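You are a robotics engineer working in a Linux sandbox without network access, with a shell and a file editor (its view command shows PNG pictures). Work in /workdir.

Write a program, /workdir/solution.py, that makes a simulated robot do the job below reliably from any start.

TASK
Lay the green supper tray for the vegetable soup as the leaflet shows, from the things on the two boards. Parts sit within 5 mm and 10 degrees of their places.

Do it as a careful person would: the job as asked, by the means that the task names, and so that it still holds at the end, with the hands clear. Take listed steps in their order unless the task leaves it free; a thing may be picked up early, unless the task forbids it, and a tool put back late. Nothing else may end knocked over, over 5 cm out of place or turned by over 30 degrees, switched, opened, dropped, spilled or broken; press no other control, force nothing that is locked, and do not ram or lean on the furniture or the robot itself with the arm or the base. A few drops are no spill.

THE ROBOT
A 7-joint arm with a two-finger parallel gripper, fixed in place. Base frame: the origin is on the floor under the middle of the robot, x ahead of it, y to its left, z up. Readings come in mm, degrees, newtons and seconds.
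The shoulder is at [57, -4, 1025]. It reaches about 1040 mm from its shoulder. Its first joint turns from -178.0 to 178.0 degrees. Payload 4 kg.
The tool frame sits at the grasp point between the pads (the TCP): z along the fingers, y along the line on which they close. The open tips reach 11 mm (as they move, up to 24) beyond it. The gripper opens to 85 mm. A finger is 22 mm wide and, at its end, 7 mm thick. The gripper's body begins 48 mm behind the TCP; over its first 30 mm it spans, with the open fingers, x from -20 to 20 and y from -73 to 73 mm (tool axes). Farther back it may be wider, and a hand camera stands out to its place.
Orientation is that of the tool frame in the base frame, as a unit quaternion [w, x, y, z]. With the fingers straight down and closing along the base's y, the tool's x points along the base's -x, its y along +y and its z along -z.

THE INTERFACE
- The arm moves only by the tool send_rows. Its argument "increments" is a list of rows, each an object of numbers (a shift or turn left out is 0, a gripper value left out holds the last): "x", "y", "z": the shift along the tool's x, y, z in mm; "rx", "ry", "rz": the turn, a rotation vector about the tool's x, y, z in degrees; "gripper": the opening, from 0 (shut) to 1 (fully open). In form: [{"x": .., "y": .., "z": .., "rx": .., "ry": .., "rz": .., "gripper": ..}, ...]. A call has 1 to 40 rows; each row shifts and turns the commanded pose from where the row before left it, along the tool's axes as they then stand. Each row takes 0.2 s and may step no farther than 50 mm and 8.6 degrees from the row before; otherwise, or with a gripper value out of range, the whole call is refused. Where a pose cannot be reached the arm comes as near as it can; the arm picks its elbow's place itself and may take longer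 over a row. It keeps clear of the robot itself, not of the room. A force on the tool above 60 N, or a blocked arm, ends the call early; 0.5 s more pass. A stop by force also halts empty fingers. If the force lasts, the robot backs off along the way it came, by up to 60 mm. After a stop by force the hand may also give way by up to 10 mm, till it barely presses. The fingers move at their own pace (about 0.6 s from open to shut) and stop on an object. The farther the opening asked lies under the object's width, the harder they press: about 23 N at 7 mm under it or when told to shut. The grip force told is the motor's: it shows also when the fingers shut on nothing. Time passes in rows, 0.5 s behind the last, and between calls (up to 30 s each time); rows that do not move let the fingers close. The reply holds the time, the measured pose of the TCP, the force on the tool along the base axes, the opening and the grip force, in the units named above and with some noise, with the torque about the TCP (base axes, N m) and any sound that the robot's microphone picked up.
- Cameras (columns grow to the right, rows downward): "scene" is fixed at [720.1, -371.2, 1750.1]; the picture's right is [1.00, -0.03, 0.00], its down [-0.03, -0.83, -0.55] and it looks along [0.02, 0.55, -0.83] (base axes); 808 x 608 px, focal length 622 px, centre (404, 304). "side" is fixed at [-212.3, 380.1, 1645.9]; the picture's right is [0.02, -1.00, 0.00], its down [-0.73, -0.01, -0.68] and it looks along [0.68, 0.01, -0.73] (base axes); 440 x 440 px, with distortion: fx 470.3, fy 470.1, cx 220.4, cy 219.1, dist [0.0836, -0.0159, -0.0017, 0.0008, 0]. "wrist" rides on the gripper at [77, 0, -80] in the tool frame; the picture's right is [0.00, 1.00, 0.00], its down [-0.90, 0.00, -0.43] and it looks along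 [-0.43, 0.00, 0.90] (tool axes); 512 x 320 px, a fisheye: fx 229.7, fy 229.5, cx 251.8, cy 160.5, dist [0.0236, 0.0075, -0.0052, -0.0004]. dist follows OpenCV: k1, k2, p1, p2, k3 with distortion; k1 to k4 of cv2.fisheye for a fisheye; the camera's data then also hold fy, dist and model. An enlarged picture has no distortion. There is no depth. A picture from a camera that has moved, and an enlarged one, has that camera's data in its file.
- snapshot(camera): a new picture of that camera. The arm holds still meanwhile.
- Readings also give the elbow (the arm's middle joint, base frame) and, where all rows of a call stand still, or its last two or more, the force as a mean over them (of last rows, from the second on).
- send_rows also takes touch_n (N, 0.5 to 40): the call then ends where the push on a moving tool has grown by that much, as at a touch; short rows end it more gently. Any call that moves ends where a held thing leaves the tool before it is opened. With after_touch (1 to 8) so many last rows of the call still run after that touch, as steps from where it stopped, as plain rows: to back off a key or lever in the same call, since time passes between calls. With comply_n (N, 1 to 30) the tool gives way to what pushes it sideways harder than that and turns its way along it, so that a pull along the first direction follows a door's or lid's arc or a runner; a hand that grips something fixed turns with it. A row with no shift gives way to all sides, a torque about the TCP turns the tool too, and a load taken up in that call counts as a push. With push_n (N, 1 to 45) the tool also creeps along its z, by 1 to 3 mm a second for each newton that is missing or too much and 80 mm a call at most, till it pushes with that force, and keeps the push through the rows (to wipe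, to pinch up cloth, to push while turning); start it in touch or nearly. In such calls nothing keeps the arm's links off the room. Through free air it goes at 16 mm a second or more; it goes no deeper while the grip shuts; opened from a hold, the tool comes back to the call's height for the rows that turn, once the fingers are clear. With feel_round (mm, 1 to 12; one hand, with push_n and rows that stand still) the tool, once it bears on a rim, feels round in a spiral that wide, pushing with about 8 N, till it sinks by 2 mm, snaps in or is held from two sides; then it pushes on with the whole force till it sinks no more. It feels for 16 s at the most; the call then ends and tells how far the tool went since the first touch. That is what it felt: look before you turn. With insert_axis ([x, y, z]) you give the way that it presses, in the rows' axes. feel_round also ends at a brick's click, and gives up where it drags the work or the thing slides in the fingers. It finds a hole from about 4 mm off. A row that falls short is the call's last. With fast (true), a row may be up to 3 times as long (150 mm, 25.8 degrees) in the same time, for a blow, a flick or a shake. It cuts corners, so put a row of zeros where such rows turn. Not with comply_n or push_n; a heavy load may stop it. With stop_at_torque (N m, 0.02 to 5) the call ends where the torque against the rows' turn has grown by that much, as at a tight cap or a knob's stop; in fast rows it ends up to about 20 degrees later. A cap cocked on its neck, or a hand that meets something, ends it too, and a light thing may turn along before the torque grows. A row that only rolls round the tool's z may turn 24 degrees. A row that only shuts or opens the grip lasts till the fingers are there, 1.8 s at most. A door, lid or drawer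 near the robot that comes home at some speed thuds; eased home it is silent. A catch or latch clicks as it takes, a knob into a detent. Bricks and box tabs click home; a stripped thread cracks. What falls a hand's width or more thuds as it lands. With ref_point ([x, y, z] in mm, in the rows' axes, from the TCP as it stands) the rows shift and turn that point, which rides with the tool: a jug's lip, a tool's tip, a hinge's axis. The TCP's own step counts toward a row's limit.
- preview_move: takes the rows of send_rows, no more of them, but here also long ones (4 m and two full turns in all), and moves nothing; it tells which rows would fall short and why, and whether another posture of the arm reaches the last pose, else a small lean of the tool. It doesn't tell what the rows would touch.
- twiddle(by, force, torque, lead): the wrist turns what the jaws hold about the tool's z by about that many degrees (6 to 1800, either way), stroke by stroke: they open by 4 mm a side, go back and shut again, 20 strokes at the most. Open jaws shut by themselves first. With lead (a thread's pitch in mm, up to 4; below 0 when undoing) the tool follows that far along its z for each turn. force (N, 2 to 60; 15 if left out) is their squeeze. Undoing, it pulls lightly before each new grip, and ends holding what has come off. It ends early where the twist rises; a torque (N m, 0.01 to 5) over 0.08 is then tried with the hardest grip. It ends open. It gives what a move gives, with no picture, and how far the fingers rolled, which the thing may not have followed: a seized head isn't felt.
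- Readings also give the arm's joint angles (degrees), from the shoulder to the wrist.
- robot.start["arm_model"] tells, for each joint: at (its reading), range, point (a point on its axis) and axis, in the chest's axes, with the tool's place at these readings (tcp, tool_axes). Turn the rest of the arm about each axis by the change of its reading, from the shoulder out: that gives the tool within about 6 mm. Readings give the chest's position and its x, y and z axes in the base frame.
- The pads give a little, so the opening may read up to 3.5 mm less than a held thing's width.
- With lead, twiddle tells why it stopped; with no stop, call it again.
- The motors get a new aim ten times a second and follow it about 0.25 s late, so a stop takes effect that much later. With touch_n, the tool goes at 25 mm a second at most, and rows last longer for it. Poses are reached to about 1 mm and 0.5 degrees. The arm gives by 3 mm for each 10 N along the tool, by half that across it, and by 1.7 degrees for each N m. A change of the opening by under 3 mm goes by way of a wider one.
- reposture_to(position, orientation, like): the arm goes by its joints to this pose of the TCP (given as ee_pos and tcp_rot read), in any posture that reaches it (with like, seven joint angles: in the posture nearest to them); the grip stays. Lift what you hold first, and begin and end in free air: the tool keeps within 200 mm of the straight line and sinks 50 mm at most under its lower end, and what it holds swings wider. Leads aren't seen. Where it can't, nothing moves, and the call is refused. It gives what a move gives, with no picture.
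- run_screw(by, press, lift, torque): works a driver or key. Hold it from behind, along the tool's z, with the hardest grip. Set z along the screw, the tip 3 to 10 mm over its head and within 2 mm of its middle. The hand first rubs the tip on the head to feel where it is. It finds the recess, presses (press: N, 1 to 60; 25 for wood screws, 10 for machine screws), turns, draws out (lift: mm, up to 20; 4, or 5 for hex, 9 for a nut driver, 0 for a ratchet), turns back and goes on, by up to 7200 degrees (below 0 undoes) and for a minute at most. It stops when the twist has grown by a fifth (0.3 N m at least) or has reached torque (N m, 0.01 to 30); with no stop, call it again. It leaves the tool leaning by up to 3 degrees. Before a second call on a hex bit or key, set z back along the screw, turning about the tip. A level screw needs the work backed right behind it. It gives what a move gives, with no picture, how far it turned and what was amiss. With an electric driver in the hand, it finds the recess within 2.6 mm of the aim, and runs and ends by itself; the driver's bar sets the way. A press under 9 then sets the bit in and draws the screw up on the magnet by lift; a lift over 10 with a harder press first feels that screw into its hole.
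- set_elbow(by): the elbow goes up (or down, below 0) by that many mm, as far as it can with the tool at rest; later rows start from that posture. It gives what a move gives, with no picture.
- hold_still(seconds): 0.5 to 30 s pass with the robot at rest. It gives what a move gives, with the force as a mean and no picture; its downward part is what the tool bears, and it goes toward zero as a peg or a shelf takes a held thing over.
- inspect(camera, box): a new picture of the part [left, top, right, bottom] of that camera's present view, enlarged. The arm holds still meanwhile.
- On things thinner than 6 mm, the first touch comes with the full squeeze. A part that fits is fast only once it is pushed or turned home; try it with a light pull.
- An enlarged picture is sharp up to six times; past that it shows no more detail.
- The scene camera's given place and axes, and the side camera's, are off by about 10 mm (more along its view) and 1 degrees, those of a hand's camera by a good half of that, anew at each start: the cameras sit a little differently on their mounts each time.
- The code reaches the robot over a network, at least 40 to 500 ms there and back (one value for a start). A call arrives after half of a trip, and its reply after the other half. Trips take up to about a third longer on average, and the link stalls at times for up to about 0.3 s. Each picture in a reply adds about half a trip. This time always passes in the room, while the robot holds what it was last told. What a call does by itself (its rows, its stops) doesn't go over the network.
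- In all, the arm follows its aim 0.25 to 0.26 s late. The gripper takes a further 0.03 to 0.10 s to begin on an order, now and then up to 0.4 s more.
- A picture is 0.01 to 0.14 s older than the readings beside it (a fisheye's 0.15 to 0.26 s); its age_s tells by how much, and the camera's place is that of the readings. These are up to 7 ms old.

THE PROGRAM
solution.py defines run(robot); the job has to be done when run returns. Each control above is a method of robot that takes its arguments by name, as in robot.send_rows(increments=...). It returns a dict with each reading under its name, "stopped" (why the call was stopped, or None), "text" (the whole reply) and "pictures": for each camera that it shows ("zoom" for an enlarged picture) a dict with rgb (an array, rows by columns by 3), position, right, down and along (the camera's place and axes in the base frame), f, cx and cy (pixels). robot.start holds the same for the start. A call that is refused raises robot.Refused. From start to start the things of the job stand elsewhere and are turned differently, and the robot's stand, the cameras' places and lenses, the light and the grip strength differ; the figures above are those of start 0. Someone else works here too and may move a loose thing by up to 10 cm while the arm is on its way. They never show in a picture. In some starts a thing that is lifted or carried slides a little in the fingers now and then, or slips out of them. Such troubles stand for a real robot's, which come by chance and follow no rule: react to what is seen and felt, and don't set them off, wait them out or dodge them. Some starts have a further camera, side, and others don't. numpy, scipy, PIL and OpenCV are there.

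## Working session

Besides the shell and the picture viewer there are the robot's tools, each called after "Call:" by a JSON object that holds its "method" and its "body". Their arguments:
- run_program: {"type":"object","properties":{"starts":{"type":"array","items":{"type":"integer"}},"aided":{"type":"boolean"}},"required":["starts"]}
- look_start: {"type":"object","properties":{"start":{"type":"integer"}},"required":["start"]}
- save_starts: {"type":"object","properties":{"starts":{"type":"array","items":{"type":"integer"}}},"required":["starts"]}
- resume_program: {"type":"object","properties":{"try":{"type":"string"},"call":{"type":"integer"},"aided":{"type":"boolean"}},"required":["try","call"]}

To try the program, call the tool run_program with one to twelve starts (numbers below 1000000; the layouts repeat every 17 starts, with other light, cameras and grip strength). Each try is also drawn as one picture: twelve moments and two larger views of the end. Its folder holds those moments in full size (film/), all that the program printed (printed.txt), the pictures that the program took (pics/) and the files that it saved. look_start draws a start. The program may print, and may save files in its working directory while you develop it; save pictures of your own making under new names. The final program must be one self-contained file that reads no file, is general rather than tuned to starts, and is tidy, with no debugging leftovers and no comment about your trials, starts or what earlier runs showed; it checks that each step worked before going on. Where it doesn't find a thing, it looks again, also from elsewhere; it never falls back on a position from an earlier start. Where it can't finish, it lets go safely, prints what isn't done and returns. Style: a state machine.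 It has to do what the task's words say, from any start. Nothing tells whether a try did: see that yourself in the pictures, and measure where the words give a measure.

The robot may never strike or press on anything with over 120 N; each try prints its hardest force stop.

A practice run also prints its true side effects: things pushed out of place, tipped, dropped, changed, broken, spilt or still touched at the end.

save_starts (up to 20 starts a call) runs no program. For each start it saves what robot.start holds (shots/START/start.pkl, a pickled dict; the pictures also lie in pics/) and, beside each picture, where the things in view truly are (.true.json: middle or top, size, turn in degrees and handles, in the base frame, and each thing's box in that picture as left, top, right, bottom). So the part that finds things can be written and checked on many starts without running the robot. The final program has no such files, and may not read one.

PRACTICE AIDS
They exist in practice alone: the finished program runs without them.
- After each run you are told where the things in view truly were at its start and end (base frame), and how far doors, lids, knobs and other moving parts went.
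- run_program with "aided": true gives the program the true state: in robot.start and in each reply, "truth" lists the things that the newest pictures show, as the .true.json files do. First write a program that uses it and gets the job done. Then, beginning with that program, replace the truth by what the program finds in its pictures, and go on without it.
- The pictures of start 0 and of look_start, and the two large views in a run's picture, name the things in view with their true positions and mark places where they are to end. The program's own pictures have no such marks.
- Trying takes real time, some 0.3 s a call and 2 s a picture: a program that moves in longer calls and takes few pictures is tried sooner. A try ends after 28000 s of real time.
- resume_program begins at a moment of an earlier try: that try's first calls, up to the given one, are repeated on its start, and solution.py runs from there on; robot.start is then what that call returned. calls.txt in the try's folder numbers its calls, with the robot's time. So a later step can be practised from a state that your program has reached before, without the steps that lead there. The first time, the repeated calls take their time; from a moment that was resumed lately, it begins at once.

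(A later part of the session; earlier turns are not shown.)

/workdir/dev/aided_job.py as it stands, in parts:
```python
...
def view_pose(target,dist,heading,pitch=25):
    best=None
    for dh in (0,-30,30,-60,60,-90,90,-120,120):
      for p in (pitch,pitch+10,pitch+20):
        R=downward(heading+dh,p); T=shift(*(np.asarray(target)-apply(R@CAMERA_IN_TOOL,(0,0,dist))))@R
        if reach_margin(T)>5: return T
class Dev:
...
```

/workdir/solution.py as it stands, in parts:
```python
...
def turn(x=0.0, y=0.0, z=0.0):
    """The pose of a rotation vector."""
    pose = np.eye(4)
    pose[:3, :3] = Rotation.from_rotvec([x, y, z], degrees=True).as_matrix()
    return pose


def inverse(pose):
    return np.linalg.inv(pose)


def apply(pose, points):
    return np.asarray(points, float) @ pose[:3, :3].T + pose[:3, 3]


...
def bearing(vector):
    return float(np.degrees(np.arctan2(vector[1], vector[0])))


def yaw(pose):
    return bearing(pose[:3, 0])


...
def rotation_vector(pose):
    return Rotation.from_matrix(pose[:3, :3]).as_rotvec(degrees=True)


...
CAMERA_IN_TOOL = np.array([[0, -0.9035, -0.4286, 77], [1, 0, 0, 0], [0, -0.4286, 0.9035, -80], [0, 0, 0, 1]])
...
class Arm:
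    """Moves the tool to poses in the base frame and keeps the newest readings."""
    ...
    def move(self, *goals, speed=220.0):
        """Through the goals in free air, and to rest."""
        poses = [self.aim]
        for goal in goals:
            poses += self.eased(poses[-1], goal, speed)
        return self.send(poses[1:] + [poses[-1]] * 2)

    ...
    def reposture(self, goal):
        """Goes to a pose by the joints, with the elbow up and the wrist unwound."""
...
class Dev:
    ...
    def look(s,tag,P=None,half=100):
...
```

Call:
{"method": "run_program", "body": {"starts": [1,2,3,4], "aided": true}}

```text
start 1: the program ran to its end; ended at 620 s after 323 calls; force stops 0; side effects: none; picture: runs/010_start1/film.png
truly, at the start (base frame, mm): green supper tray middle [498.0, 321.0, 738.0], turned -45.0 degrees; cruet block middle [806.0, 157.0, 752.0], turned -44.0 degrees; olive oil cruet middle [693.0, 163.0, 797.0], turned -44.0 degrees; salt pot middle [644.0, 113.0, 769.0], turned -44.0 degrees; pepper pot middle [743.0, 114.0, 769.0], turned -44.0 degrees; almond oil cruet middle [694.0, 64.0, 797.0], turned -44.0 degrees; yellow saucer middle [261.0, 663.0, 749.0], turned -49.0 degrees; yellow bowl middle [359.0, 553.0, 766.0], turned -49.0 degrees; toast rack middle [277.0, 482.0, 754.0], turned 41.0 degrees; toast half middle [771.0, -25.0, 768.0], turned -44.0 degrees; toast half middle [796.0, 0.0, 768.0], turned -44.0 degrees; toast half middle [822.0, 26.0, 768.0], turned -44.0 degrees; yellow spoon middle [190.0, 580.0, 750.0], turned -49.0 degrees; beech board middle [279.0, 584.0, 734.0], turned -49.0 degrees
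truly, at the end (base frame, mm): green supper tray middle [498.0, 321.0, 738.0], turned -45.0 degrees; cruet block middle [546.0, 367.0, 747.0], turned -45.0 degrees; olive oil cruet middle [495.0, 419.0, 798.0], turned -76.0 degrees; salt pot middle [528.0, 385.0, 770.0], turned -15.0 degrees; pepper pot middle [564.0, 351.0, 770.0], turned -31.0 degrees; almond oil cruet middle [598.0, 316.0, 798.0], turned -61.0 degrees; yellow saucer middle [421.0, 358.0, 744.0], turned -103.0 degrees; yellow bowl middle [424.0, 357.0, 765.0], turned -73.0 degrees; toast rack middle [543.0, 227.0, 749.0], turned 135.0 degrees; toast half middle [526.0, 209.0, 769.0], turned -45.0 degrees; toast half middle [543.0, 227.0, 769.0], turned -45.0 degrees; toast half middle [562.0, 245.0, 769.0], turned 135.0 degrees; yellow spoon middle [480.0, 285.0, 745.0], turned -136.0 degrees; soup spoon middle [638.0, 557.0, 768.0], turned -48.0 degrees; soup bowl middle [618.0, 575.0, 758.0], turned -45.0 degrees; bread plate middle [728.0, 467.0, 749.0], turned -45.0 degrees
0 tilt 0
  repost t=523.3 gap 85.0 sq 0.1 F [0.5 0.3 0.4] err [0. 0. 0.] j [52, 33, 16, 85, 19, 62, -94] 
near toast score 23.7 pick -44.0 [-7. -7.  0.] place -45.0 [ -4. -10.   0.]
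  down True t=541.5 gap 20.7 sq 0.1 F [0.4 0.6 0.7] err [-0.8  0.5 -0.9] j [2, 62, 3, 48, 5, 63, -46] inhand [-2.9 -0.1 39.2] yaw -0 tilt 0 c [771.0, -25.0, 768.0]
  around t=541.5 gap 20.7 sq 0.1 F [0.4 0.6 0.7] err [-0.8  0.5 -0.9] j [2, 62, 3, 48, 5, 63, -46] inhand [-2.9 -0.1 39.2] yaw -0 tilt 0 c [771.0, -25.0, 768.0]
  shut t=542.8 gap 11.2 sq 11.0 F [0.2 0.1 0.5] err [-0.8  0.1  0.2] j [2, 62, 3, 48, 5, 63, -46] 
  lifted t=544.8 gap 11.2 sq 10.8 F [ 0.6 -0.1  0.2] err [-0.9  0.3  0.5] j [2, 60, 3, 46, 4, 66, -46] inhand [-2.3  0.4 39.7] yaw -0 tilt 0 c [771.0, -26.0, 799.0]
  over t=555.2 gap 10.8 sq 10.3 F [0.  0.5 1.1] err [-0.1  0.1  0.4] j [33, 35, 5, 99, 9, 40, -81] inhand [-3.3  0.2 40.4] yaw 0 tilt 3 c [524.0, 208.0, 810.0]
   slid [0.4 0.4 0.2]
   touch True at [-0.6 -0.7  0.4]
  down t=561.1 gap 10.8 sq 10.2 F [0.  0.3 1.1] err [0. 0. 0.] j [34, 39, 6, 101, 9, 34, -82] inhand [ 3.8 -3.5  0.2] yaw 0 tilt 3 c [524.0, 208.0, 810.0]
  open t=562.2 gap 15.5 sq 0.1 F [-0.6 -0.1 -0.3] err [0. 0. 0.] j [34, 39, 6, 101, 9, 34, -82] 
   RESULT near toast [ 0.7 -0.7  0.1] 0 tilt 0
spoon score 26.2 pick 131.0 [23. 20.  0.] place 45.0 [ 21. -21.   0.]
  down True t=588.3 gap 23.4 sq 0.2 F [0.  0.2 0.3] err [-1.1 -0.4 -0.1] j [28, 68, -58, 93, 45, 33, 38] inhand [25.6  1.3 33.9] yaw 180 tilt 23 c [190.0, 580.0, 750.0]
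  around t=588.3 gap 23.4 sq 0.2 F [0.  0.2 0.3] err [-1.1 -0.4 -0.1] j [28, 68, -58, 93, 45, 33, 38] inhand [25.6  1.3 33.9] yaw 180 tilt 23 c [190.0, 580.0, 750.0]
  shut t=589.6 gap 15.2 sq 21.3 F [ 0.3  0.1 -0.1] err [-0.9 -0.4  0.3] j [28, 68, -58, 93, 45, 33, 38] 
  lifted t=591.7 gap 15.2 sq 20.8 F [ 0.   0.2 -0.4] err [-0.1 -0.3  1. ] j [27, 65, -61, 93, 43, 36, 38] inhand [25.6  0.4 35.1] yaw 179 tilt 23 c [190.0, 580.0, 780.0]
  over t=604.0 gap 15.2 sq 21.0 F [-0.5  0.8 -0.3] err [-0.5  0.4  0.5] j [28, 37, 0, 131, 28, -19, -11] inhand [25.5  0.7 34.9] yaw 179 tilt 23 c [479.0, 285.0, 768.0]
   slid [ 0.1 -0.4  3.6]
   touch True at [ 0.3  1.3 -1.3]
  down t=610.0 gap 15.2 sq 20.5 F [0.2 1.  0.3] err [0. 0. 0.] j [29, 41, 2, 131, 26, -23, -10] inhand [25.3  0.9 34.6] yaw 179 tilt 23 c [480.0, 285.0, 746.0]
  open t=611.3 gap 20.4 sq 0.0 F [0.  0.2 0.9] err [-0.5 -0.7 -0.5] j [29, 41, 2, 131, 26, -23, -10] 
   RESULT spoon [-0.3  0.8  0.8] -1 tilt 22

start 2: the program ran to its end; ended at 654 s after 340 calls; force stops 0; side effects: none; picture: runs/010_start2/film.png
truly, at the start (base frame, mm): green supper tray middle [534.0, 337.0, 738.0], turned -47.0 degrees; cruet block middle [795.0, 137.0, 752.0], turned -48.0 degrees; olive oil cruet middle [683.0, 150.0, 797.0], turned -48.0 degrees; salt pot middle [631.0, 103.0, 769.0], turned -48.0 degrees; pepper pot middle [730.0, 98.0, 769.0], turned -48.0 degrees; almond oil cruet middle [678.0, 51.0, 797.0], turned -48.0 degrees; yellow saucer middle [251.0, 651.0, 749.0], turned -42.0 degrees; yellow bowl middle [361.0, 554.0, 766.0], turned -42.0 degrees; toast rack middle [288.0, 474.0, 754.0], turned 48.0 degrees; toast half middle [749.0, -44.0, 768.0], turned -48.0 degrees; toast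 half middle [776.0, -19.0, 768.0], turned -48.0 degrees; toast half middle [803.0, 5.0, 768.0], turned -48.0 degrees; yellow spoon middle [190.0, 560.0, 750.0], turned -42.0 degrees; beech board middle [760.0, 71.0, 742.0], turned -48.0 degrees
truly, at the end (base frame, mm): green supper tray middle [534.0, 337.0, 738.0], turned -47.0 degrees; cruet block middle [583.0, 382.0, 747.0], turned -47.0 degrees; olive oil cruet middle [534.0, 435.0, 798.0], turned -77.0 degrees; salt pot middle [569.0, 399.0, 770.0], turned -17.0 degrees; pepper pot middle [599.0, 364.0, 770.0], turned -53.0 degrees; almond oil cruet middle [632.0, 328.0, 798.0], turned -62.0 degrees; yellow saucer middle [459.0, 374.0, 744.0], turned -107.0 degrees; yellow bowl middle [465.0, 370.0, 765.0], turned -82.0 degrees; toast rack middle [579.0, 246.0, 749.0], turned 133.0 degrees; toast half middle [561.0, 230.0, 769.0], turned -47.0 degrees; toast half middle [580.0, 247.0, 769.0], turned -47.0 degrees; toast half middle [598.0, 263.0, 769.0], turned 133.0 degrees; yellow spoon middle [515.0, 302.0, 745.0], turned -137.0 degrees; soup spoon middle [638.0, 557.0, 768.0], turned -48.0 degrees; bread slice middle [746.0, 473.0, 769.0]; bread plate middle [728.0, 468.0, 749.0], turned -45.0 degrees
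.] j [50, 38, 16, 76, 17, 66, -92] 
near toast score 23.7 pick -48.0 [-7. -7.  0.] place -47.0 [ -5. -10.   0.]
  down True t=573.5 gap 21.1 sq 0.0 F [-1.   0.5  0.5] err [-1.  -1.  -1.3] j [1, 59, 5, 54, 4, 60, -49] inhand [-3.5 -1.4 38.7] yaw -0 tilt 0 c [749.0, -44.0, 768.0]
  around t=573.5 gap 21.1 sq 0.0 F [-1.   0.5  0.5] err [-1.  -1.  -1.3] j [1, 59, 5, 54, 4, 60, -49] inhand [-3.5 -1.4 38.7] yaw -0 tilt 0 c [749.0, -44.0, 768.0]
  shut t=574.9 gap 11.4 sq 11.4 F [0.5 0.3 0.3] err [-0.8 -0.8 -1.6] j [1, 60, 5, 54, 4, 60, -49] 
  lifted t=577.0 gap 11.4 sq 12.2 F [0.4 0.4 0.4] err [ 0.  -2.  -0.2] j [1, 58, 3, 52, 5, 64, -49] inhand [-3.5  0.  38.8] yaw 1 tilt 1 c [749.0, -46.0, 799.0]
  over t=588.5 gap 11.0 sq 11.9 F [0.9 0.1 0.1] err [-1.3  0.3  0.5] j [32, 39, 5, 90, 8, 45, -81] inhand [-3.4 -0.3 38.7] yaw 0 tilt 5 c [558.0, 228.0, 810.0]
   slid [0.5 0.6 0.4]
   touch True at [0.  0.1 0.7]
   MOVED middle toast [-21. -19.   0.] 0 at near toast down 594.4
  down t=594.4 gap 11.0 sq 11.7 F [ 0.9  0.1 -0.1] err [0. 0. 0.] j [33, 43, 5, 92, 8, 39, -82] inhand [ 2.4 -2.3 -1.7] yaw 0 tilt 5 c [558.0, 228.0, 810.0]
  open t=595.7 gap 15.2 sq 0.1 F [ 0.5  0.2 -0.8] err [0. 0. 0.] j [33, 43, 5, 92, 8, 39, -82] 
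   RESULT near toast [-0.5  0.   0.1] 0 tilt 0
spoon score 28.9 pick 139.0 [26. 30.  0.] place 43.0 [ 27. -29.   0.]
  down True t=625.2 gap 23.6 sq 0.1 F [ 0.2 -0.2 -0.6] err [-0.1  0.  -1.1] j [18, 79, -69, 92, 46, 39, 53] inhand [25.3  0.  39.9] yaw -180 tilt 23 c [187.0, 560.0, 750.0]
  around t=625.2 gap 23.6 sq 0.1 F [ 0.2 -0.2 -0.6] err [-0.1  0.  -1.1] j [18, 79, -69, 92, 46, 39, 53] inhand [25.3  0.  39.9] yaw -180 tilt 23 c [187.0, 560.0, 750.0]
  shut t=626.5 gap 15.3 sq 23.7 F [-1.1  0.   0.8] err [ 0.   0.1 -0.8] j [18, 79, -69, 92, 46, 39, 53] 
  lifted t=628.5 gap 15.3 sq 23.9 F [ 0.4 -0.1  0.5] err [0.2 0.  0.3] j [17, 77, -72, 92, 45, 42, 52] inhand [25.2 -0.2 40.3] yaw -180 tilt 23 c [187.0, 560.0, 781.0]
  over t=638.6 gap 15.3 sq 24.0 F [-0.6 -0.8  0.2] err [-0.2  0.4  0.1] j [28, 42, 3, 133, 21, -36, -6] inhand [24.7 -0.1 40. ] yaw -180 tilt 23 c [514.0, 301.0, 768.0]
   slid [0.3 0.2 3.2]
   touch True at [0.7 0.8 0.3]
  down t=644.1 gap 15.3 sq 23.5 F [ 1.1  0.6 -0.4] err [0. 0. 0.] j [29, 46, 4, 133, 20, -40, -4] inhand [24.6 -0.5 40.5] yaw -180 tilt 23 c [515.0, 302.0, 747.0]
  open t=645.4 gap 19.9 sq 0.1 F [-0.2 -1.   0.1] err [-0.9 -1.2  0.2] j [29, 46, 4, 133, 20, -40, -4] 
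   RESULT spoon [-0.4  1.2  0.8] 0 tilt 21

start 3: the program ran to its end; ended at 717 s after 344 calls; force stops 0; side effects: none; picture: runs/010_start3/film.png
truly, at the start (base frame, mm): green supper tray middle [552.0, 319.0, 738.0], turned -46.0 degrees; cruet block middle [787.0, 130.0, 752.0], turned -44.0 degrees; olive oil cruet middle [673.0, 135.0, 797.0], turned -44.0 degrees; salt pot middle [625.0, 84.0, 769.0], turned -44.0 degrees; pepper pot middle [724.0, 86.0, 769.0], turned -44.0 degrees; almond oil cruet middle [675.0, 36.0, 797.0], turned -44.0 degrees; yellow saucer middle [269.0, 634.0, 749.0], turned -46.0 degrees; yellow bowl middle [373.0, 530.0, 766.0], turned -46.0 degrees; toast rack middle [295.0, 455.0, 754.0], turned 44.0 degrees; toast half middle [754.0, -53.0, 768.0], turned -44.0 degrees; toast half middle [779.0, -27.0, 768.0], turned -44.0 degrees; toast half middle [804.0, -1.0, 768.0], turned -44.0 degrees; yellow spoon middle [203.0, 547.0, 750.0], turned -46.0 degrees; beech board middle [292.0, 556.0, 734.0], turned -46.0 degrees
truly, at the end (base frame, mm): green supper tray middle [552.0, 319.0, 738.0], turned -46.0 degrees; cruet block middle [599.0, 366.0, 747.0], turned -46.0 degrees; olive oil cruet middle [549.0, 419.0, 798.0], turned -61.0 degrees; salt pot middle [582.0, 382.0, 770.0], turned -16.0 degrees; pepper pot middle [617.0, 348.0, 770.0], turned -46.0 degrees; almond oil cruet middle [651.0, 313.0, 798.0], turned -61.0 degrees; yellow saucer middle [476.0, 357.0, 744.0], turned -93.0 degrees; yellow bowl middle [476.0, 356.0, 765.0], turned -79.0 degrees; toast rack middle [597.0, 226.0, 749.0], turned 134.0 degrees; toast half middle [579.0, 209.0, 769.0], turned -46.0 degrees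; toast half middle [597.0, 227.0, 769.0], turned -46.0 degrees; toast half middle [615.0, 243.0, 769.0], turned 134.0 degrees; yellow spoon middle [533.0, 284.0, 746.0], turned -137.0 degrees; bread slice middle [746.0, 473.0, 769.0]; bread plate middle [728.0, 468.0, 749.0], turned -45.0 degrees; soup spoon middle [638.0, 557.0, 768.0], turned -48.0 degrees
17, 76, 16, 64, -89] 
near toast score 23.9 pick -44.0 [-7. -7.  0.] place -46.0 [ -4. -10.   0.]
  down True t=626.9 gap 21.8 sq 0.0 F [ 0.2 -0.2  0. ] err [ 1.2  1.  -0.1] j [0, 60, 5, 54, 3, 59, -44] inhand [-4.1  1.7 39.8] yaw 0 tilt 0 c [754.0, -53.0, 768.0]
  around t=626.9 gap 21.8 sq 0.0 F [ 0.2 -0.2  0. ] err [ 1.2  1.  -0.1] j [0, 60, 5, 54, 3, 59, -44] inhand [-4.1  1.7 39.8] yaw 0 tilt 0 c [754.0, -53.0, 768.0]
  shut t=628.6 gap 11.1 sq 19.6 F [ 0.   0.3 -0.3] err [1.  0.8 0.2] j [0, 60, 5, 54, 3, 59, -44] 
  lifted t=630.8 gap 11.1 sq 19.4 F [ 0.1 -0.9  0.8] err [ 1.5  1.1 -1.1] j [0, 58, 5, 52, 3, 63, -44] inhand [-4.2  0.6 39.8] yaw 0 tilt 1 c [755.0, -52.0, 797.0]
  over t=640.5 gap 10.9 sq 19.5 F [ 0.4 -0.4  0.3] err [-0.4 -0.2 -0.1] j [31, 40, 7, 89, 5, 44, -76] inhand [-4.9  0.1 43.9] yaw 1 tilt 4 c [578.0, 209.0, 806.0]
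   slid [-1.1 -1.2  3.7]
   touch True at [ 0.2 -0.8  0.2]
   MOVED middle toast [-20. -21.   0.] 0 at near toast down 648.3
  down t=648.3 gap 10.9 sq 19.7 F [0.8 0.6 0.3] err [0. 0. 0.] j [31, 43, 8, 91, 5, 39, -76] inhand [ 0.7 -4.4  7.5] yaw 1 tilt 4 c [578.0, 209.0, 806.0]
  open t=650.0 gap 15.3 sq 0.1 F [ 0.5  1.3 -0.5] err [-0.1  0.   0. ] j [31, 43, 8, 91, 5, 39, -76] 
   RESULT near toast [0.4 0.  0.1] 0 tilt 0
spoon score 28.9 pick 134.0 [29. 28.  0.] place 44.0 [ 28. -29.   0.]
  down True t=680.7 gap 24.5 sq 0.0 F [ 0.5 -0.9  0.7] err [-1.  -0.1 -0.9] j [15, 77, -66, 97, 46, 33, 49] inhand [24.7  0.6 39.8] yaw -180 tilt 23 c [203.0, 547.0, 750.0]
  around t=680.7 gap 24.5 sq 0.0 F [ 0.5 -0.9  0.7] err [-1.  -0.1 -0.9] j [15, 77, -66, 97, 46, 33, 49] inhand [24.7  0.6 39.8] yaw -180 tilt 23 c [203.0, 547.0, 750.0]
  shut t=682.4 gap 15.3 sq 37.4 F [-0.1  0.1 -0.4] err [-0.8 -0.1 -0.7] j [15, 77, -66, 97, 46, 33, 49] 
  lifted t=684.6 gap 15.3 sq 38.1 F [-0.4  0.2  0.1] err [ 0.2 -0.1 -0.8] j [14, 74, -69, 97, 44, 35, 49] inhand [24.7  0.4 39.9] yaw 180 tilt 23 c [204.0, 547.0, 780.0]
  over t=698.0 gap 15.3 sq 37.9 F [-0.1 -0.8  0.4] err [-0.1 -0.9  0.7] j [17, 43, -5, 131, 22, -33, 1] inhand [24.4  0.4 40.8] yaw 180 tilt 23 c [533.0, 282.0, 768.0]
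   slid [-0.3 -0.2  3.8]
   touch True at [ 0.8  1.  -0.2]
  down t=704.4 gap 15.3 sq 37.6 F [1.  0.9 0.4] err [0. 0. 0.] j [18, 47, -4, 131, 21, -36, 3] inhand [25.  -0.2 39.8] yaw 180 tilt 23 c [533.0, 284.0, 748.0]
  open t=706.4 gap 19.9 sq 0.0 F [-0.9  0.2  0. ] err [-1.  -0.7  0.5] j [18, 46, -4, 131, 21, -36, 3] 
   RESULT spoon [-1.   1.   1.8] -1 tilt 21

start 4: the program ran to its end; ended at 749 s after 345 calls; force stops 0; side effects: none; picture: runs/010_start4/film.png
truly, at the start (base frame, mm): green supper tray middle [498.0, 299.0, 738.0], turned -45.0 degrees; cruet block middle [816.0, 140.0, 752.0], turned -47.0 degrees; olive oil cruet middle [704.0, 151.0, 797.0], turned -47.0 degrees; salt pot middle [652.0, 104.0, 769.0], turned -47.0 degrees; pepper pot middle [751.0, 100.0, 769.0], turned -47.0 degrees; almond oil cruet middle [700.0, 52.0, 797.0], turned -47.0 degrees; yellow saucer middle [253.0, 666.0, 749.0], turned -49.0 degrees; yellow bowl middle [351.0, 556.0, 766.0], turned -49.0 degrees; toast rack middle [269.0, 486.0, 754.0], turned 41.0 degrees; toast half middle [772.0, -41.0, 768.0], turned -47.0 degrees; toast half middle [799.0, -17.0, 768.0], turned -47.0 degrees; toast half middle [825.0, 8.0, 768.0], turned -47.0 degrees; yellow spoon middle [182.0, 583.0, 750.0], turned -49.0 degrees; beech board middle [782.0, 74.0, 742.0], turned -47.0 degrees
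truly, at the end (base frame, mm): green supper tray middle [498.0, 299.0, 738.0], turned -45.0 degrees; cruet block middle [545.0, 347.0, 747.0], turned -45.0 degrees; olive oil cruet middle [493.0, 398.0, 798.0], turned -75.0 degrees; salt pot middle [529.0, 363.0, 770.0], turned -20.0 degrees; pepper pot middle [563.0, 330.0, 770.0], turned -30.0 degrees; almond oil cruet middle [597.0, 294.0, 798.0], turned -60.0 degrees; yellow saucer middle [420.0, 334.0, 744.0], turned -103.0 degrees; yellow bowl middle [421.0, 333.0, 765.0], turned -74.0 degrees; toast rack middle [545.0, 205.0, 749.0], turned 134.0 degrees; toast half middle [527.0, 188.0, 769.0], turned -46.0 degrees; toast half middle [545.0, 206.0, 769.0], turned -46.0 degrees; toast half middle [562.0, 224.0, 769.0], turned 134.0 degrees; yellow spoon middle [481.0, 262.0, 747.0], turned -135.0 degrees; soup spoon middle [638.0, 557.0, 768.0], turned -48.0 degrees; bread plate middle [728.0, 468.0, 749.0], turned -45.0 degrees; bread slice middle [746.0, 473.0, 769.0]
88, 19, 60, -94] 
near toast score 23.4 pick -47.0 [-7. -7.  0.] place -46.0 [ -4. -10.   0.]
  down True t=661.6 gap 20.6 sq 0.1 F [ 0.  -0.7  0.8] err [ 0.3 -0.3 -0.4] j [2, 63, 4, 46, 4, 64, -48] inhand [-4.4 -0.3 39.5] yaw -0 tilt 0 c [772.0, -41.0, 768.0]
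  around t=661.6 gap 20.6 sq 0.1 F [ 0.  -0.7  0.8] err [ 0.3 -0.3 -0.4] j [2, 63, 4, 46, 4, 64, -48] inhand [-4.4 -0.3 39.5] yaw -0 tilt 0 c [772.0, -41.0, 768.0]
  shut t=663.5 gap 11.4 sq 13.3 F [-0.2 -0.1  0.1] err [ 0.1 -0.3  0.4] j [2, 63, 4, 46, 4, 64, -48] 
  lifted t=665.8 gap 11.4 sq 13.7 F [0.4 0.9 0.5] err [-0.4 -0.3  0.5] j [2, 61, 5, 44, 4, 68, -48] inhand [-4.7 -0.  40.3] yaw -0 tilt 0 c [771.0, -41.0, 798.0]
  over t=678.6 gap 11.1 sq 13.4 F [ 0.4  0.2 -0.7] err [ 0.2 -1.   0.1] j [31, 34, 6, 100, 9, 40, -79] inhand [-4.   0.2 40.2] yaw 1 tilt 3 c [526.0, 186.0, 810.0]
   slid [ 0.2  0.6 -0.1]
   touch True at [-0.5 -1.5  0.6]
   MOVED middle toast [-21. -21.   0.] 0 at near toast down 685.1
  down t=685.1 gap 11.1 sq 13.7 F [0.2 0.6 0.4] err [0. 0. 0.] j [32, 38, 6, 102, 9, 34, -80] inhand [ 3.4 -3.   0.5] yaw 1 tilt 3 c [526.0, 186.0, 810.0]
  open t=687.0 gap 15.3 sq 0.2 F [-0.4  1.3 -0.8] err [ 0.   0.  -0.1] j [32, 38, 6, 102, 9, 34, -80] 
   RESULT near toast [ 0.4 -1.4  0.1] 0 tilt 0
spoon score 26.1 pick 131.0 [23. 20.  0.] place 45.0 [ 21. -21.   0.]
  down True t=715.8 gap 24.6 sq 0.0 F [-0.5  0.2 -0.4] err [ 0.1 -0.1 -0.5] j [29, 67, -58, 94, 46, 32, 36] inhand [26.3 -0.  33.8] yaw 180 tilt 23 c [182.0, 583.0, 750.0]
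  around t=715.8 gap 24.6 sq 0.0 F [-0.5  0.2 -0.4] err [ 0.1 -0.1 -0.5] j [29, 67, -58, 94, 46, 32, 36] inhand [26.3 -0.  33.8] yaw 180 tilt 23 c [182.0, 583.0, 750.0]
  shut t=717.7 gap 15.4 sq 26.5 F [-0.4 -0.7  0.5] err [ 0.1 -0.1 -0.5] j [29, 67, -58, 94, 46, 32, 36] 
  lifted t=720.0 gap 15.4 sq 27.2 F [-0.3  0.  -0.3] err [ 0.   1.4 -0.1] j [28, 65, -60, 93, 43, 35, 37] inhand [26.5  0.3 34.3] yaw 180 tilt 23 c [182.0, 585.0, 780.0]
  over t=730.5 gap 15.4 sq 26.7 F [-0.9 -0.4 -0.1] err [ 0.4 -0.   0.2] j [22, 37, -2, 133, 26, -20, -6] inhand [28.   0.  36.3] yaw 180 tilt 20 c [482.0, 264.0, 767.0]
   slid [-2.  -1.8  4.4]
   touch True at [ 1.1 -0.3  0.7]
  down t=737.2 gap 15.4 sq 27.0 F [0.7 1.3 0. ] err [0. 0. 0.] j [24, 40, 0, 134, 26, -25, -5] inhand [28.1  0.1 36.5] yaw 180 tilt 20 c [481.0, 262.0, 748.0]
  open t=739.1 gap 20.0 sq 0.1 F [ 0.3 -1.2 -0.2] err [-0.2 -0.4  0.2] j [24, 40, 0, 134, 26, -25, -5] 
   RESULT spoon [1.1 0.8 2.8] 0 tilt 19
```

```bash
cd /workdir; for s in 1 2 3 4; do echo == $s; grep -E "!!|MOVED|LOST|NOW|REACH|RESULT (bowl|saucer|toast)" runs/010_start$s/printed.txt | cut -c1-220; grep slid runs/010_start$s/printed.txt | tr -d '\n' | tr -s ' '; echo; done; python - <<'E'
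import pickle,numpy as np
tr=pickle.load(open('runs/010_start1/trace.pkl','rb'))
for t,c,T,g,truth in tr[14:30]:
    print(t,c,T[:3,3].round(),g,[x['centre'] for x in truth if x['name']=='cruet block'])
E
```

```text
== 1
   RESULT saucer [2.2 2.7 0.8] 2 tilt 0
   RESULT bowl [ 2.8  1.4 -0.5] 0 tilt 0
   RESULT toast rack [ 1.2 -0.1  0.3] 0 tilt 0
 slid [-0.1 1. -0.4] slid [ 1.1 -0. -0.1] slid [ 0.2 -0.6 -0.8] slid [-0.2 -0.4 0.1] slid [ 0.6 0.2 -0.3] slid [-0.4 -0.4 -2.6] slid [-0.8 1.2 1.5] slid [-0.6 0.1 -0.2] slid [-0.7 -0.2 -0. ] slid [ 0.2 0.3 -0.2] slid [0.4 0.4 0.2] slid [ 0.1 -0.4 3.6]
== 2
   MOVED saucer [  8. -52.   0.] 0 at saucer pre 276.1
   MOVED spoon [3. 3. 1.] -10 at saucer around 301.6
   MOVED spoon [-5. -4. -1.] 11 at saucer lifted 305.4
   RESULT saucer [4.6 1.4 0.8] 0 tilt 0
   RESULT bowl [ 0.7 -0.7 -0.5] -3 tilt 0
   !! 409.2 stopped in row 18: the held thing left the tool; the commanded pose is now the measured one [] [476.2, 325.1, 853.0]
   LOST on way [476. 325. 853.] 0.2
   NOW {'name': 'toast rack', 'centre': [366.0, 397.0, 763.0], 'size': [54.0, 90.0, 31.0], 'yaw': 60.0, 'tilt': 11, 'foot_top_z': [739.0, 787.0]}
   MOVED bowl [ 6. -2.  0.] -3 at toast rack lifted 436.7
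   RESULT toast rack [-0.6  3.3  0.3] 0 tilt 0
   MOVED middle toast [-21. -19.   0.] 0 at near toast down 594.4
 slid [-0.7 0.4 0.3] slid [-0.5 0.8 -0.4] slid [0.2 0.9 0.2] slid [-0.2 -1.2 -0.4] slid [ 0.8 1.5 -0.4] slid [-1. 2.3 -1.1] slid [-3.1 1. 0.5] slid [-0.2 0.3 -0.6] slid [ 0.9 -0.6 10.2] slid [0.4 0.2 1. ] slid [0.5 0.6 0.4] slid [0.3 0.2 3.2]
== 3
   !! 57.3 stopped in row 7: the held thing left the tool; the commanded pose is now the measured one [] [809.8, 108.0, 803.3]
   LOST at lift
   NOW {'name': 'cruet block', 'centre': [787.0, 129.0, 752.0], 'size': [200.0, 54.0, 26.0], 'yaw': -44.0, 'tilt': 0, 'foot_top_z': [739.0, 765.0]}
   MOVED saucer [ 16. -26.   0.] 0 at saucer pre 335.9
   RESULT saucer [2.7 2.7 0.8] -2 tilt 0
   RESULT bowl [ 0.7 -0.7 -0.5] -1 tilt 0
   RESULT toast rack [0.3 0.2 0.3] 0 tilt 0
   MOVED middle toast [-20. -21.   0.] 0 at near toast down 648.3
 slid [ 0.5 -0.8 0.2] slid [-0.4 0.6 -0.3] slid [-0.1 0.6 -0.9] slid [-0.5 -0.6 -0.7] slid [-0.1 0.1 0.1] slid [-0.4 -0.9 -3.3] slid [-2.6 2.6 0.5] slid [-0.1 -0.8 -0.3] slid [-0.4 -0.2 -0.6] slid [ 0.6 -0.3 -0.4] slid [-1.1 -1.2 3.7] slid [-0.3 -0.2 3.8]
== 4
   REACH [-10, 68, 97]
   RESULT saucer [2.9 0.6 0.8] 2 tilt 0
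   RESULT bowl [ 1.4  0.  -0.5] -1 tilt 0
   !! 461.8 stopped in row 7: the held thing left the tool; the commanded pose is now the measured one [] [268.5, 488.1, 797.7]
   LOST at lift
   NOW {'name': 'toast rack', 'centre': [269.0, 487.0, 754.0], 'size': [54.0, 90.0, 31.0], 'yaw': 42.0, 'tilt': 0, 'foot_top_z': [739.0, 770.0]}
   RESULT toast rack [ 1.2 -0.1  0.3] -1 tilt 0
   MOVED middle toast [-21. -21.   0.] 0 at near toast down 685.1
 slid [-0.6 0.5 -0.1] slid [-0.7 1.4 -0.1] slid [ 0.3 0.1 -0.7] slid [ 0.6 0.4 -0.5] slid [-0.8 0.1 -0.2] slid [ 0. 1. -2.5] slid [-1.8 1.6 1.3] slid [-0.3 0.1 -0.4] slid [ 0.9 -1. 5.4] slid [-0.2 -0.7 -0.2] slid [ 0.2 0.6 -0.1] slid [-2. -1.8 4.4]
53.5 cruet block [784. 177. 802.] 53.9 [[805.0, 157.0, 781.0]]
61.3 cruet block [526. 388. 791.] 53.9 [[546.0, 367.0, 770.0]]
62.7 cruet block [524. 387. 790.] 53.9 [[545.0, 367.0, 769.0]]
64.2 cruet block [524. 388. 792.] 53.9 [[545.0, 367.0, 771.0]]
65.6 cruet block [524. 388. 790.] 53.9 [[545.0, 367.0, 770.0]]
68.3 cruet block [525. 388. 770.] 53.9 [[546.0, 367.0, 749.0]]
70.2 cruet block [525. 388. 768.] 53.9 [[546.0, 367.0, 747.0]]
71.7 cruet block [525. 388. 768.] 61.8 [[546.0, 367.0, 747.0]]
73.6 cruet block [525. 389. 793.] 61.8 [[546.0, 367.0, 747.0]]
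76.4 cruet block [520. 393. 870.] 61.8 [[546.0, 367.0, 747.0]]
77.4 cruet block [520. 393. 870.] 85.2 [[546.0, 367.0, 747.0]]
82.4 salt pot [610. 107. 892.] 85.2 [[546.0, 367.0, 747.0]]
86.0 salt pot [610. 107. 892.] 45.1 [[546.0, 367.0, 747.0]]
89.4 salt pot [644. 113. 832.] 45.1 [[546.0, 367.0, 747.0]]
91.1 salt pot [644. 113. 833.] 45.1 [[546.0, 367.0, 747.0]]
92.6 salt pot [643. 114. 833.] 45.1 [[546.0, 367.0, 747.0]]
```

```bash
cd /workdir
python - <<'E'
import pickle,numpy as np
from solution import *
for s in range(17):
    st=pickle.load(open(f'shots/{s}/start.pkl','rb')); p=st['pictures']['wrist']; a=Arm(type('R',(),{'start':st}))
    C=np.eye(4); C[:3]=np.column_stack([p['right'],p['down'],p['along'],p['position']]); M=inverse(a.tool)@C
    sc=st['pictures']['scene']
    print(s,p['rgb'].shape,p.get('model'),round(p['f']),round(p['cx']),round(p['cy']),M[:3,3].round(1),M[:3,2].round(3),'| scene',sc['rgb'].shape,sc.get('model'),round(sc['f']),'|',a.tool[:3,3],st['chest position'],np.round(st['arm_model']['joints'][1]['point']) if 'joints' in st['arm_model'] else '')
print(p['right'],p['position'],st['arm_model'].keys(), st['tcp_rot'])
E
```

```text
0 (320, 512, 3) fisheye 230 252 160 [ 77.1  -0.1 -80.3] [-0.429 -0.     0.904] | scene (608, 808, 3) None 622 | [ 431.8   92.3 1074. ] [0.1, 0.1, 1025.0] 
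1 (320, 512, 3) fisheye 230 252 160 [ 77.    0.3 -80.2] [-0.432  0.001  0.902] | scene (608, 808, 3) None 700 | [ 103.8  447.7 1021.5] [-0.1, -0.1, 1024.9] 
2 (320, 512, 3) fisheye 230 252 160 [ 76.6  -0.1 -80. ] [-0.431  0.     0.902] | scene (608, 808, 3) None 727 | [ 502.5  -79.4 1043.1] [-0.0, 0.1, 1024.7] 
3 (320, 512, 3) fisheye 230 252 160 [ 77.2   0.2 -79.7] [-0.43   0.     0.903] | scene (608, 808, 3) None 623 | [ 245.4  388.8 1000.2] [-0.1, 0.1, 1024.7] 
4 (320, 512, 3) fisheye 230 252 160 [ 77.1   0.5 -79.8] [-0.43  -0.001  0.903] | scene (608, 808, 3) None 583 | [ 540.4  -58.3 1014.8] [0.1, -0.1, 1024.7] 
5 (320, 512, 3) fisheye 230 252 160 [ 76.8   0.2 -79.9] [-0.432 -0.001  0.902] | scene (608, 808, 3) None 658 | [ 292.9  372.9 1033.6] [-0.1, 0.1, 1024.8] 
6 (320, 512, 3) fisheye 230 252 160 [ 77.2   0.1 -80.1] [-0.43  -0.     0.903] | scene (608, 808, 3) None 638 | [ 223.9  401.7 1015. ] [0.1, 0.1, 1024.7] 
7 (320, 512, 3) fisheye 230 252 160 [ 76.8  -0.4 -80.1] [-0.429 -0.001  0.903] | scene (608, 808, 3) None 835 | [ 373.5  216.8 1058.4] [0.1, -0.1, 1024.7] 
8 (320, 512, 3) fisheye 230 252 160 [ 76.9  -0.7 -80.1] [-0.43   0.001  0.903] | scene (608, 808, 3) None 626 | [ 450.6   91.6 1034.7] [0.0, -0.0, 1024.7] 
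9 (320, 512, 3) fisheye 230 252 160 [ 77.4   0.2 -80.1] [-0.429  0.     0.904] | scene (608, 808, 3) None 616 | [ 458.9  -32.5 1067.8] [-0.2, -0.3, 1024.8] 
10 (320, 512, 3) fisheye 230 252 160 [ 77.   -0.3 -80.1] [-0.43  -0.001  0.903] | scene (608, 808, 3) None 835 | [ 491.4  241.9 1049.9] [-0.1, 0.1, 1024.7] 
11 (320, 512, 3) fisheye 230 252 160 [ 76.9  -0.9 -80. ] [-0.429  0.     0.903] | scene (608, 808, 3) None 697 | [ 460.     4.8 1021.4] [-0.1, 0.0, 1024.9] 
12 (320, 512, 3) fisheye 230 252 160 [ 77.4   0.  -79.9] [-0.431  0.001  0.902] | scene (608, 808, 3) None 766 | [ 422.1  182.7 1040.5] [0.1, 0.0, 1024.8] 
13 (320, 512, 3) fisheye 230 252 160 [ 77.1   0.3 -80.1] [-0.431  0.     0.902] | scene (608, 808, 3) None 665 | [ 413.1  182.3 1069.9] [0.1, 0.0, 1024.9] 
14 (320, 512, 3) fisheye 230 252 160 [ 77.3   0.2 -79.8] [-0.429  0.     0.903] | scene (608, 808, 3) None 655 | [413.6 352.6 980.1] [0.1, -0.1, 1024.9] 
15 (320, 512, 3) fisheye 230 252 160 [ 76.3   0.6 -80.2] [-0.428 -0.001  0.904] | scene (608, 808, 3) None 835 | [ 396.5  148.5 1044.5] [0.0, -0.1, 1024.8] 
16 (320, 512, 3) fisheye 230 252 160 [ 77.3  -0.4 -79.9] [-0.432 -0.001  0.902] | scene (608, 808, 3) None 643 | [438.7 202.9 979.5] [-0.1, -0.0, 1024.9] 
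[ 5.e-04  1.e+00 -4.e-04] [ 361.4  202.5 1059.4] dict_keys(['at', 'range', 'point', 'axis', 'slides', 'tcp', 'tool_axes']) [0.0, 0.0, 1.0, 0.0]
```

```bash
cd /workdir; python - <<'E'
import pickle,numpy as np
from solution import *
for s in (1,2,3,4):
    L=pickle.load(open(f'runs/010_start{s}/log.pkl','rb')); M=[]
    for e in L:
        p=e['pic']; C=np.eye(4); C[:3]=np.column_stack([p['right'],p['down'],p['along'],p['position']]); m=inverse(CAMERA_IN_TOOL)@inverse(e['tool'])@C
        M.append([*m[:3,3],*rotation_vector(m)])
    M=np.array(M); print(np.median(M,0).round(2),(1.48*np.median(abs(M-np.median(M,0)),0)).round(2),abs(M).max(0).round(2))
print({k:v for k,v in p.items() if k!='jpg'})
E
cat > dev/survey_job.py <<'E'

def run(robot):
    d=Dev(robot); a=d.arm; c=d.world.tray.pose[:3,3]; az=bearing(c)
    sc=robot.inspect(camera='scene',box=[0,0,808,608])['pictures']['zoom']; sc=dict(sc); sc['jpg']=cv2.imencode('.jpg',sc.pop('rgb'),[1,95])[1]
    a.reposture(view_pose(c,340,az)); a.move(a.aim); d.look('survey')
    for da,dh,p in ((-30,-20,25),(0,-70,0),(0,70,10),(32,30,25)):
        a.move(view_pose(apply(turn(z=da),c)*[1+abs(da)/250,1+abs(da)/250,1],330,az+dh,p)); d.look('survey')
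    for b in d.world.boards:
        a.move(view_pose(b.middle,310,yaw(b.pose)+90)); d.look('board',b.middle,190)
    d.log.append(dict(tag='scene',pic=sc,tool=None,gap=85,truth=robot.start['truth']))
    pickle.dump(d.log,open('log.pkl','wb'))
E
cat src/[a-d]_*.py dev/aided_job.py dev/survey_job.py > solution.py
```

```text
[-0.1   0.36  0.14 -0.06 -0.02 -0.05] [0.34 0.19 0.2  0.05 0.08 0.05] [0.84 0.94 0.6  0.19 0.24 0.19]
[ 0.13 -0.2   0.02 -0.09  0.02  0.01] [0.23 0.2  0.2  0.05 0.05 0.04] [0.69 0.64 0.7  0.22 0.12 0.11]
[-0.23  0.27  0.1  -0.1   0.03 -0.05] [0.24 0.34 0.19 0.06 0.06 0.06] [0.73 0.96 0.59 0.25 0.16 0.17]
[-0.19  0.26  0.11 -0.13  0.04  0.01] [0.24 0.38 0.22 0.07 0.05 0.06] [0.79 0.84 0.72 0.25 0.17 0.12]
{'position': array([ 500.7,  299.8, 1069.5]), 'right': array([ 0.5174, -0.8557, -0.0044]), 'down': array([-0.8556, -0.5175,  0.0137]), 'along': array([-0.014 , -0.0033, -0.9999]), 'f': 209.1, 'cx': 245.9, 'cy': 257.0, 'age_s': 0.216}
```

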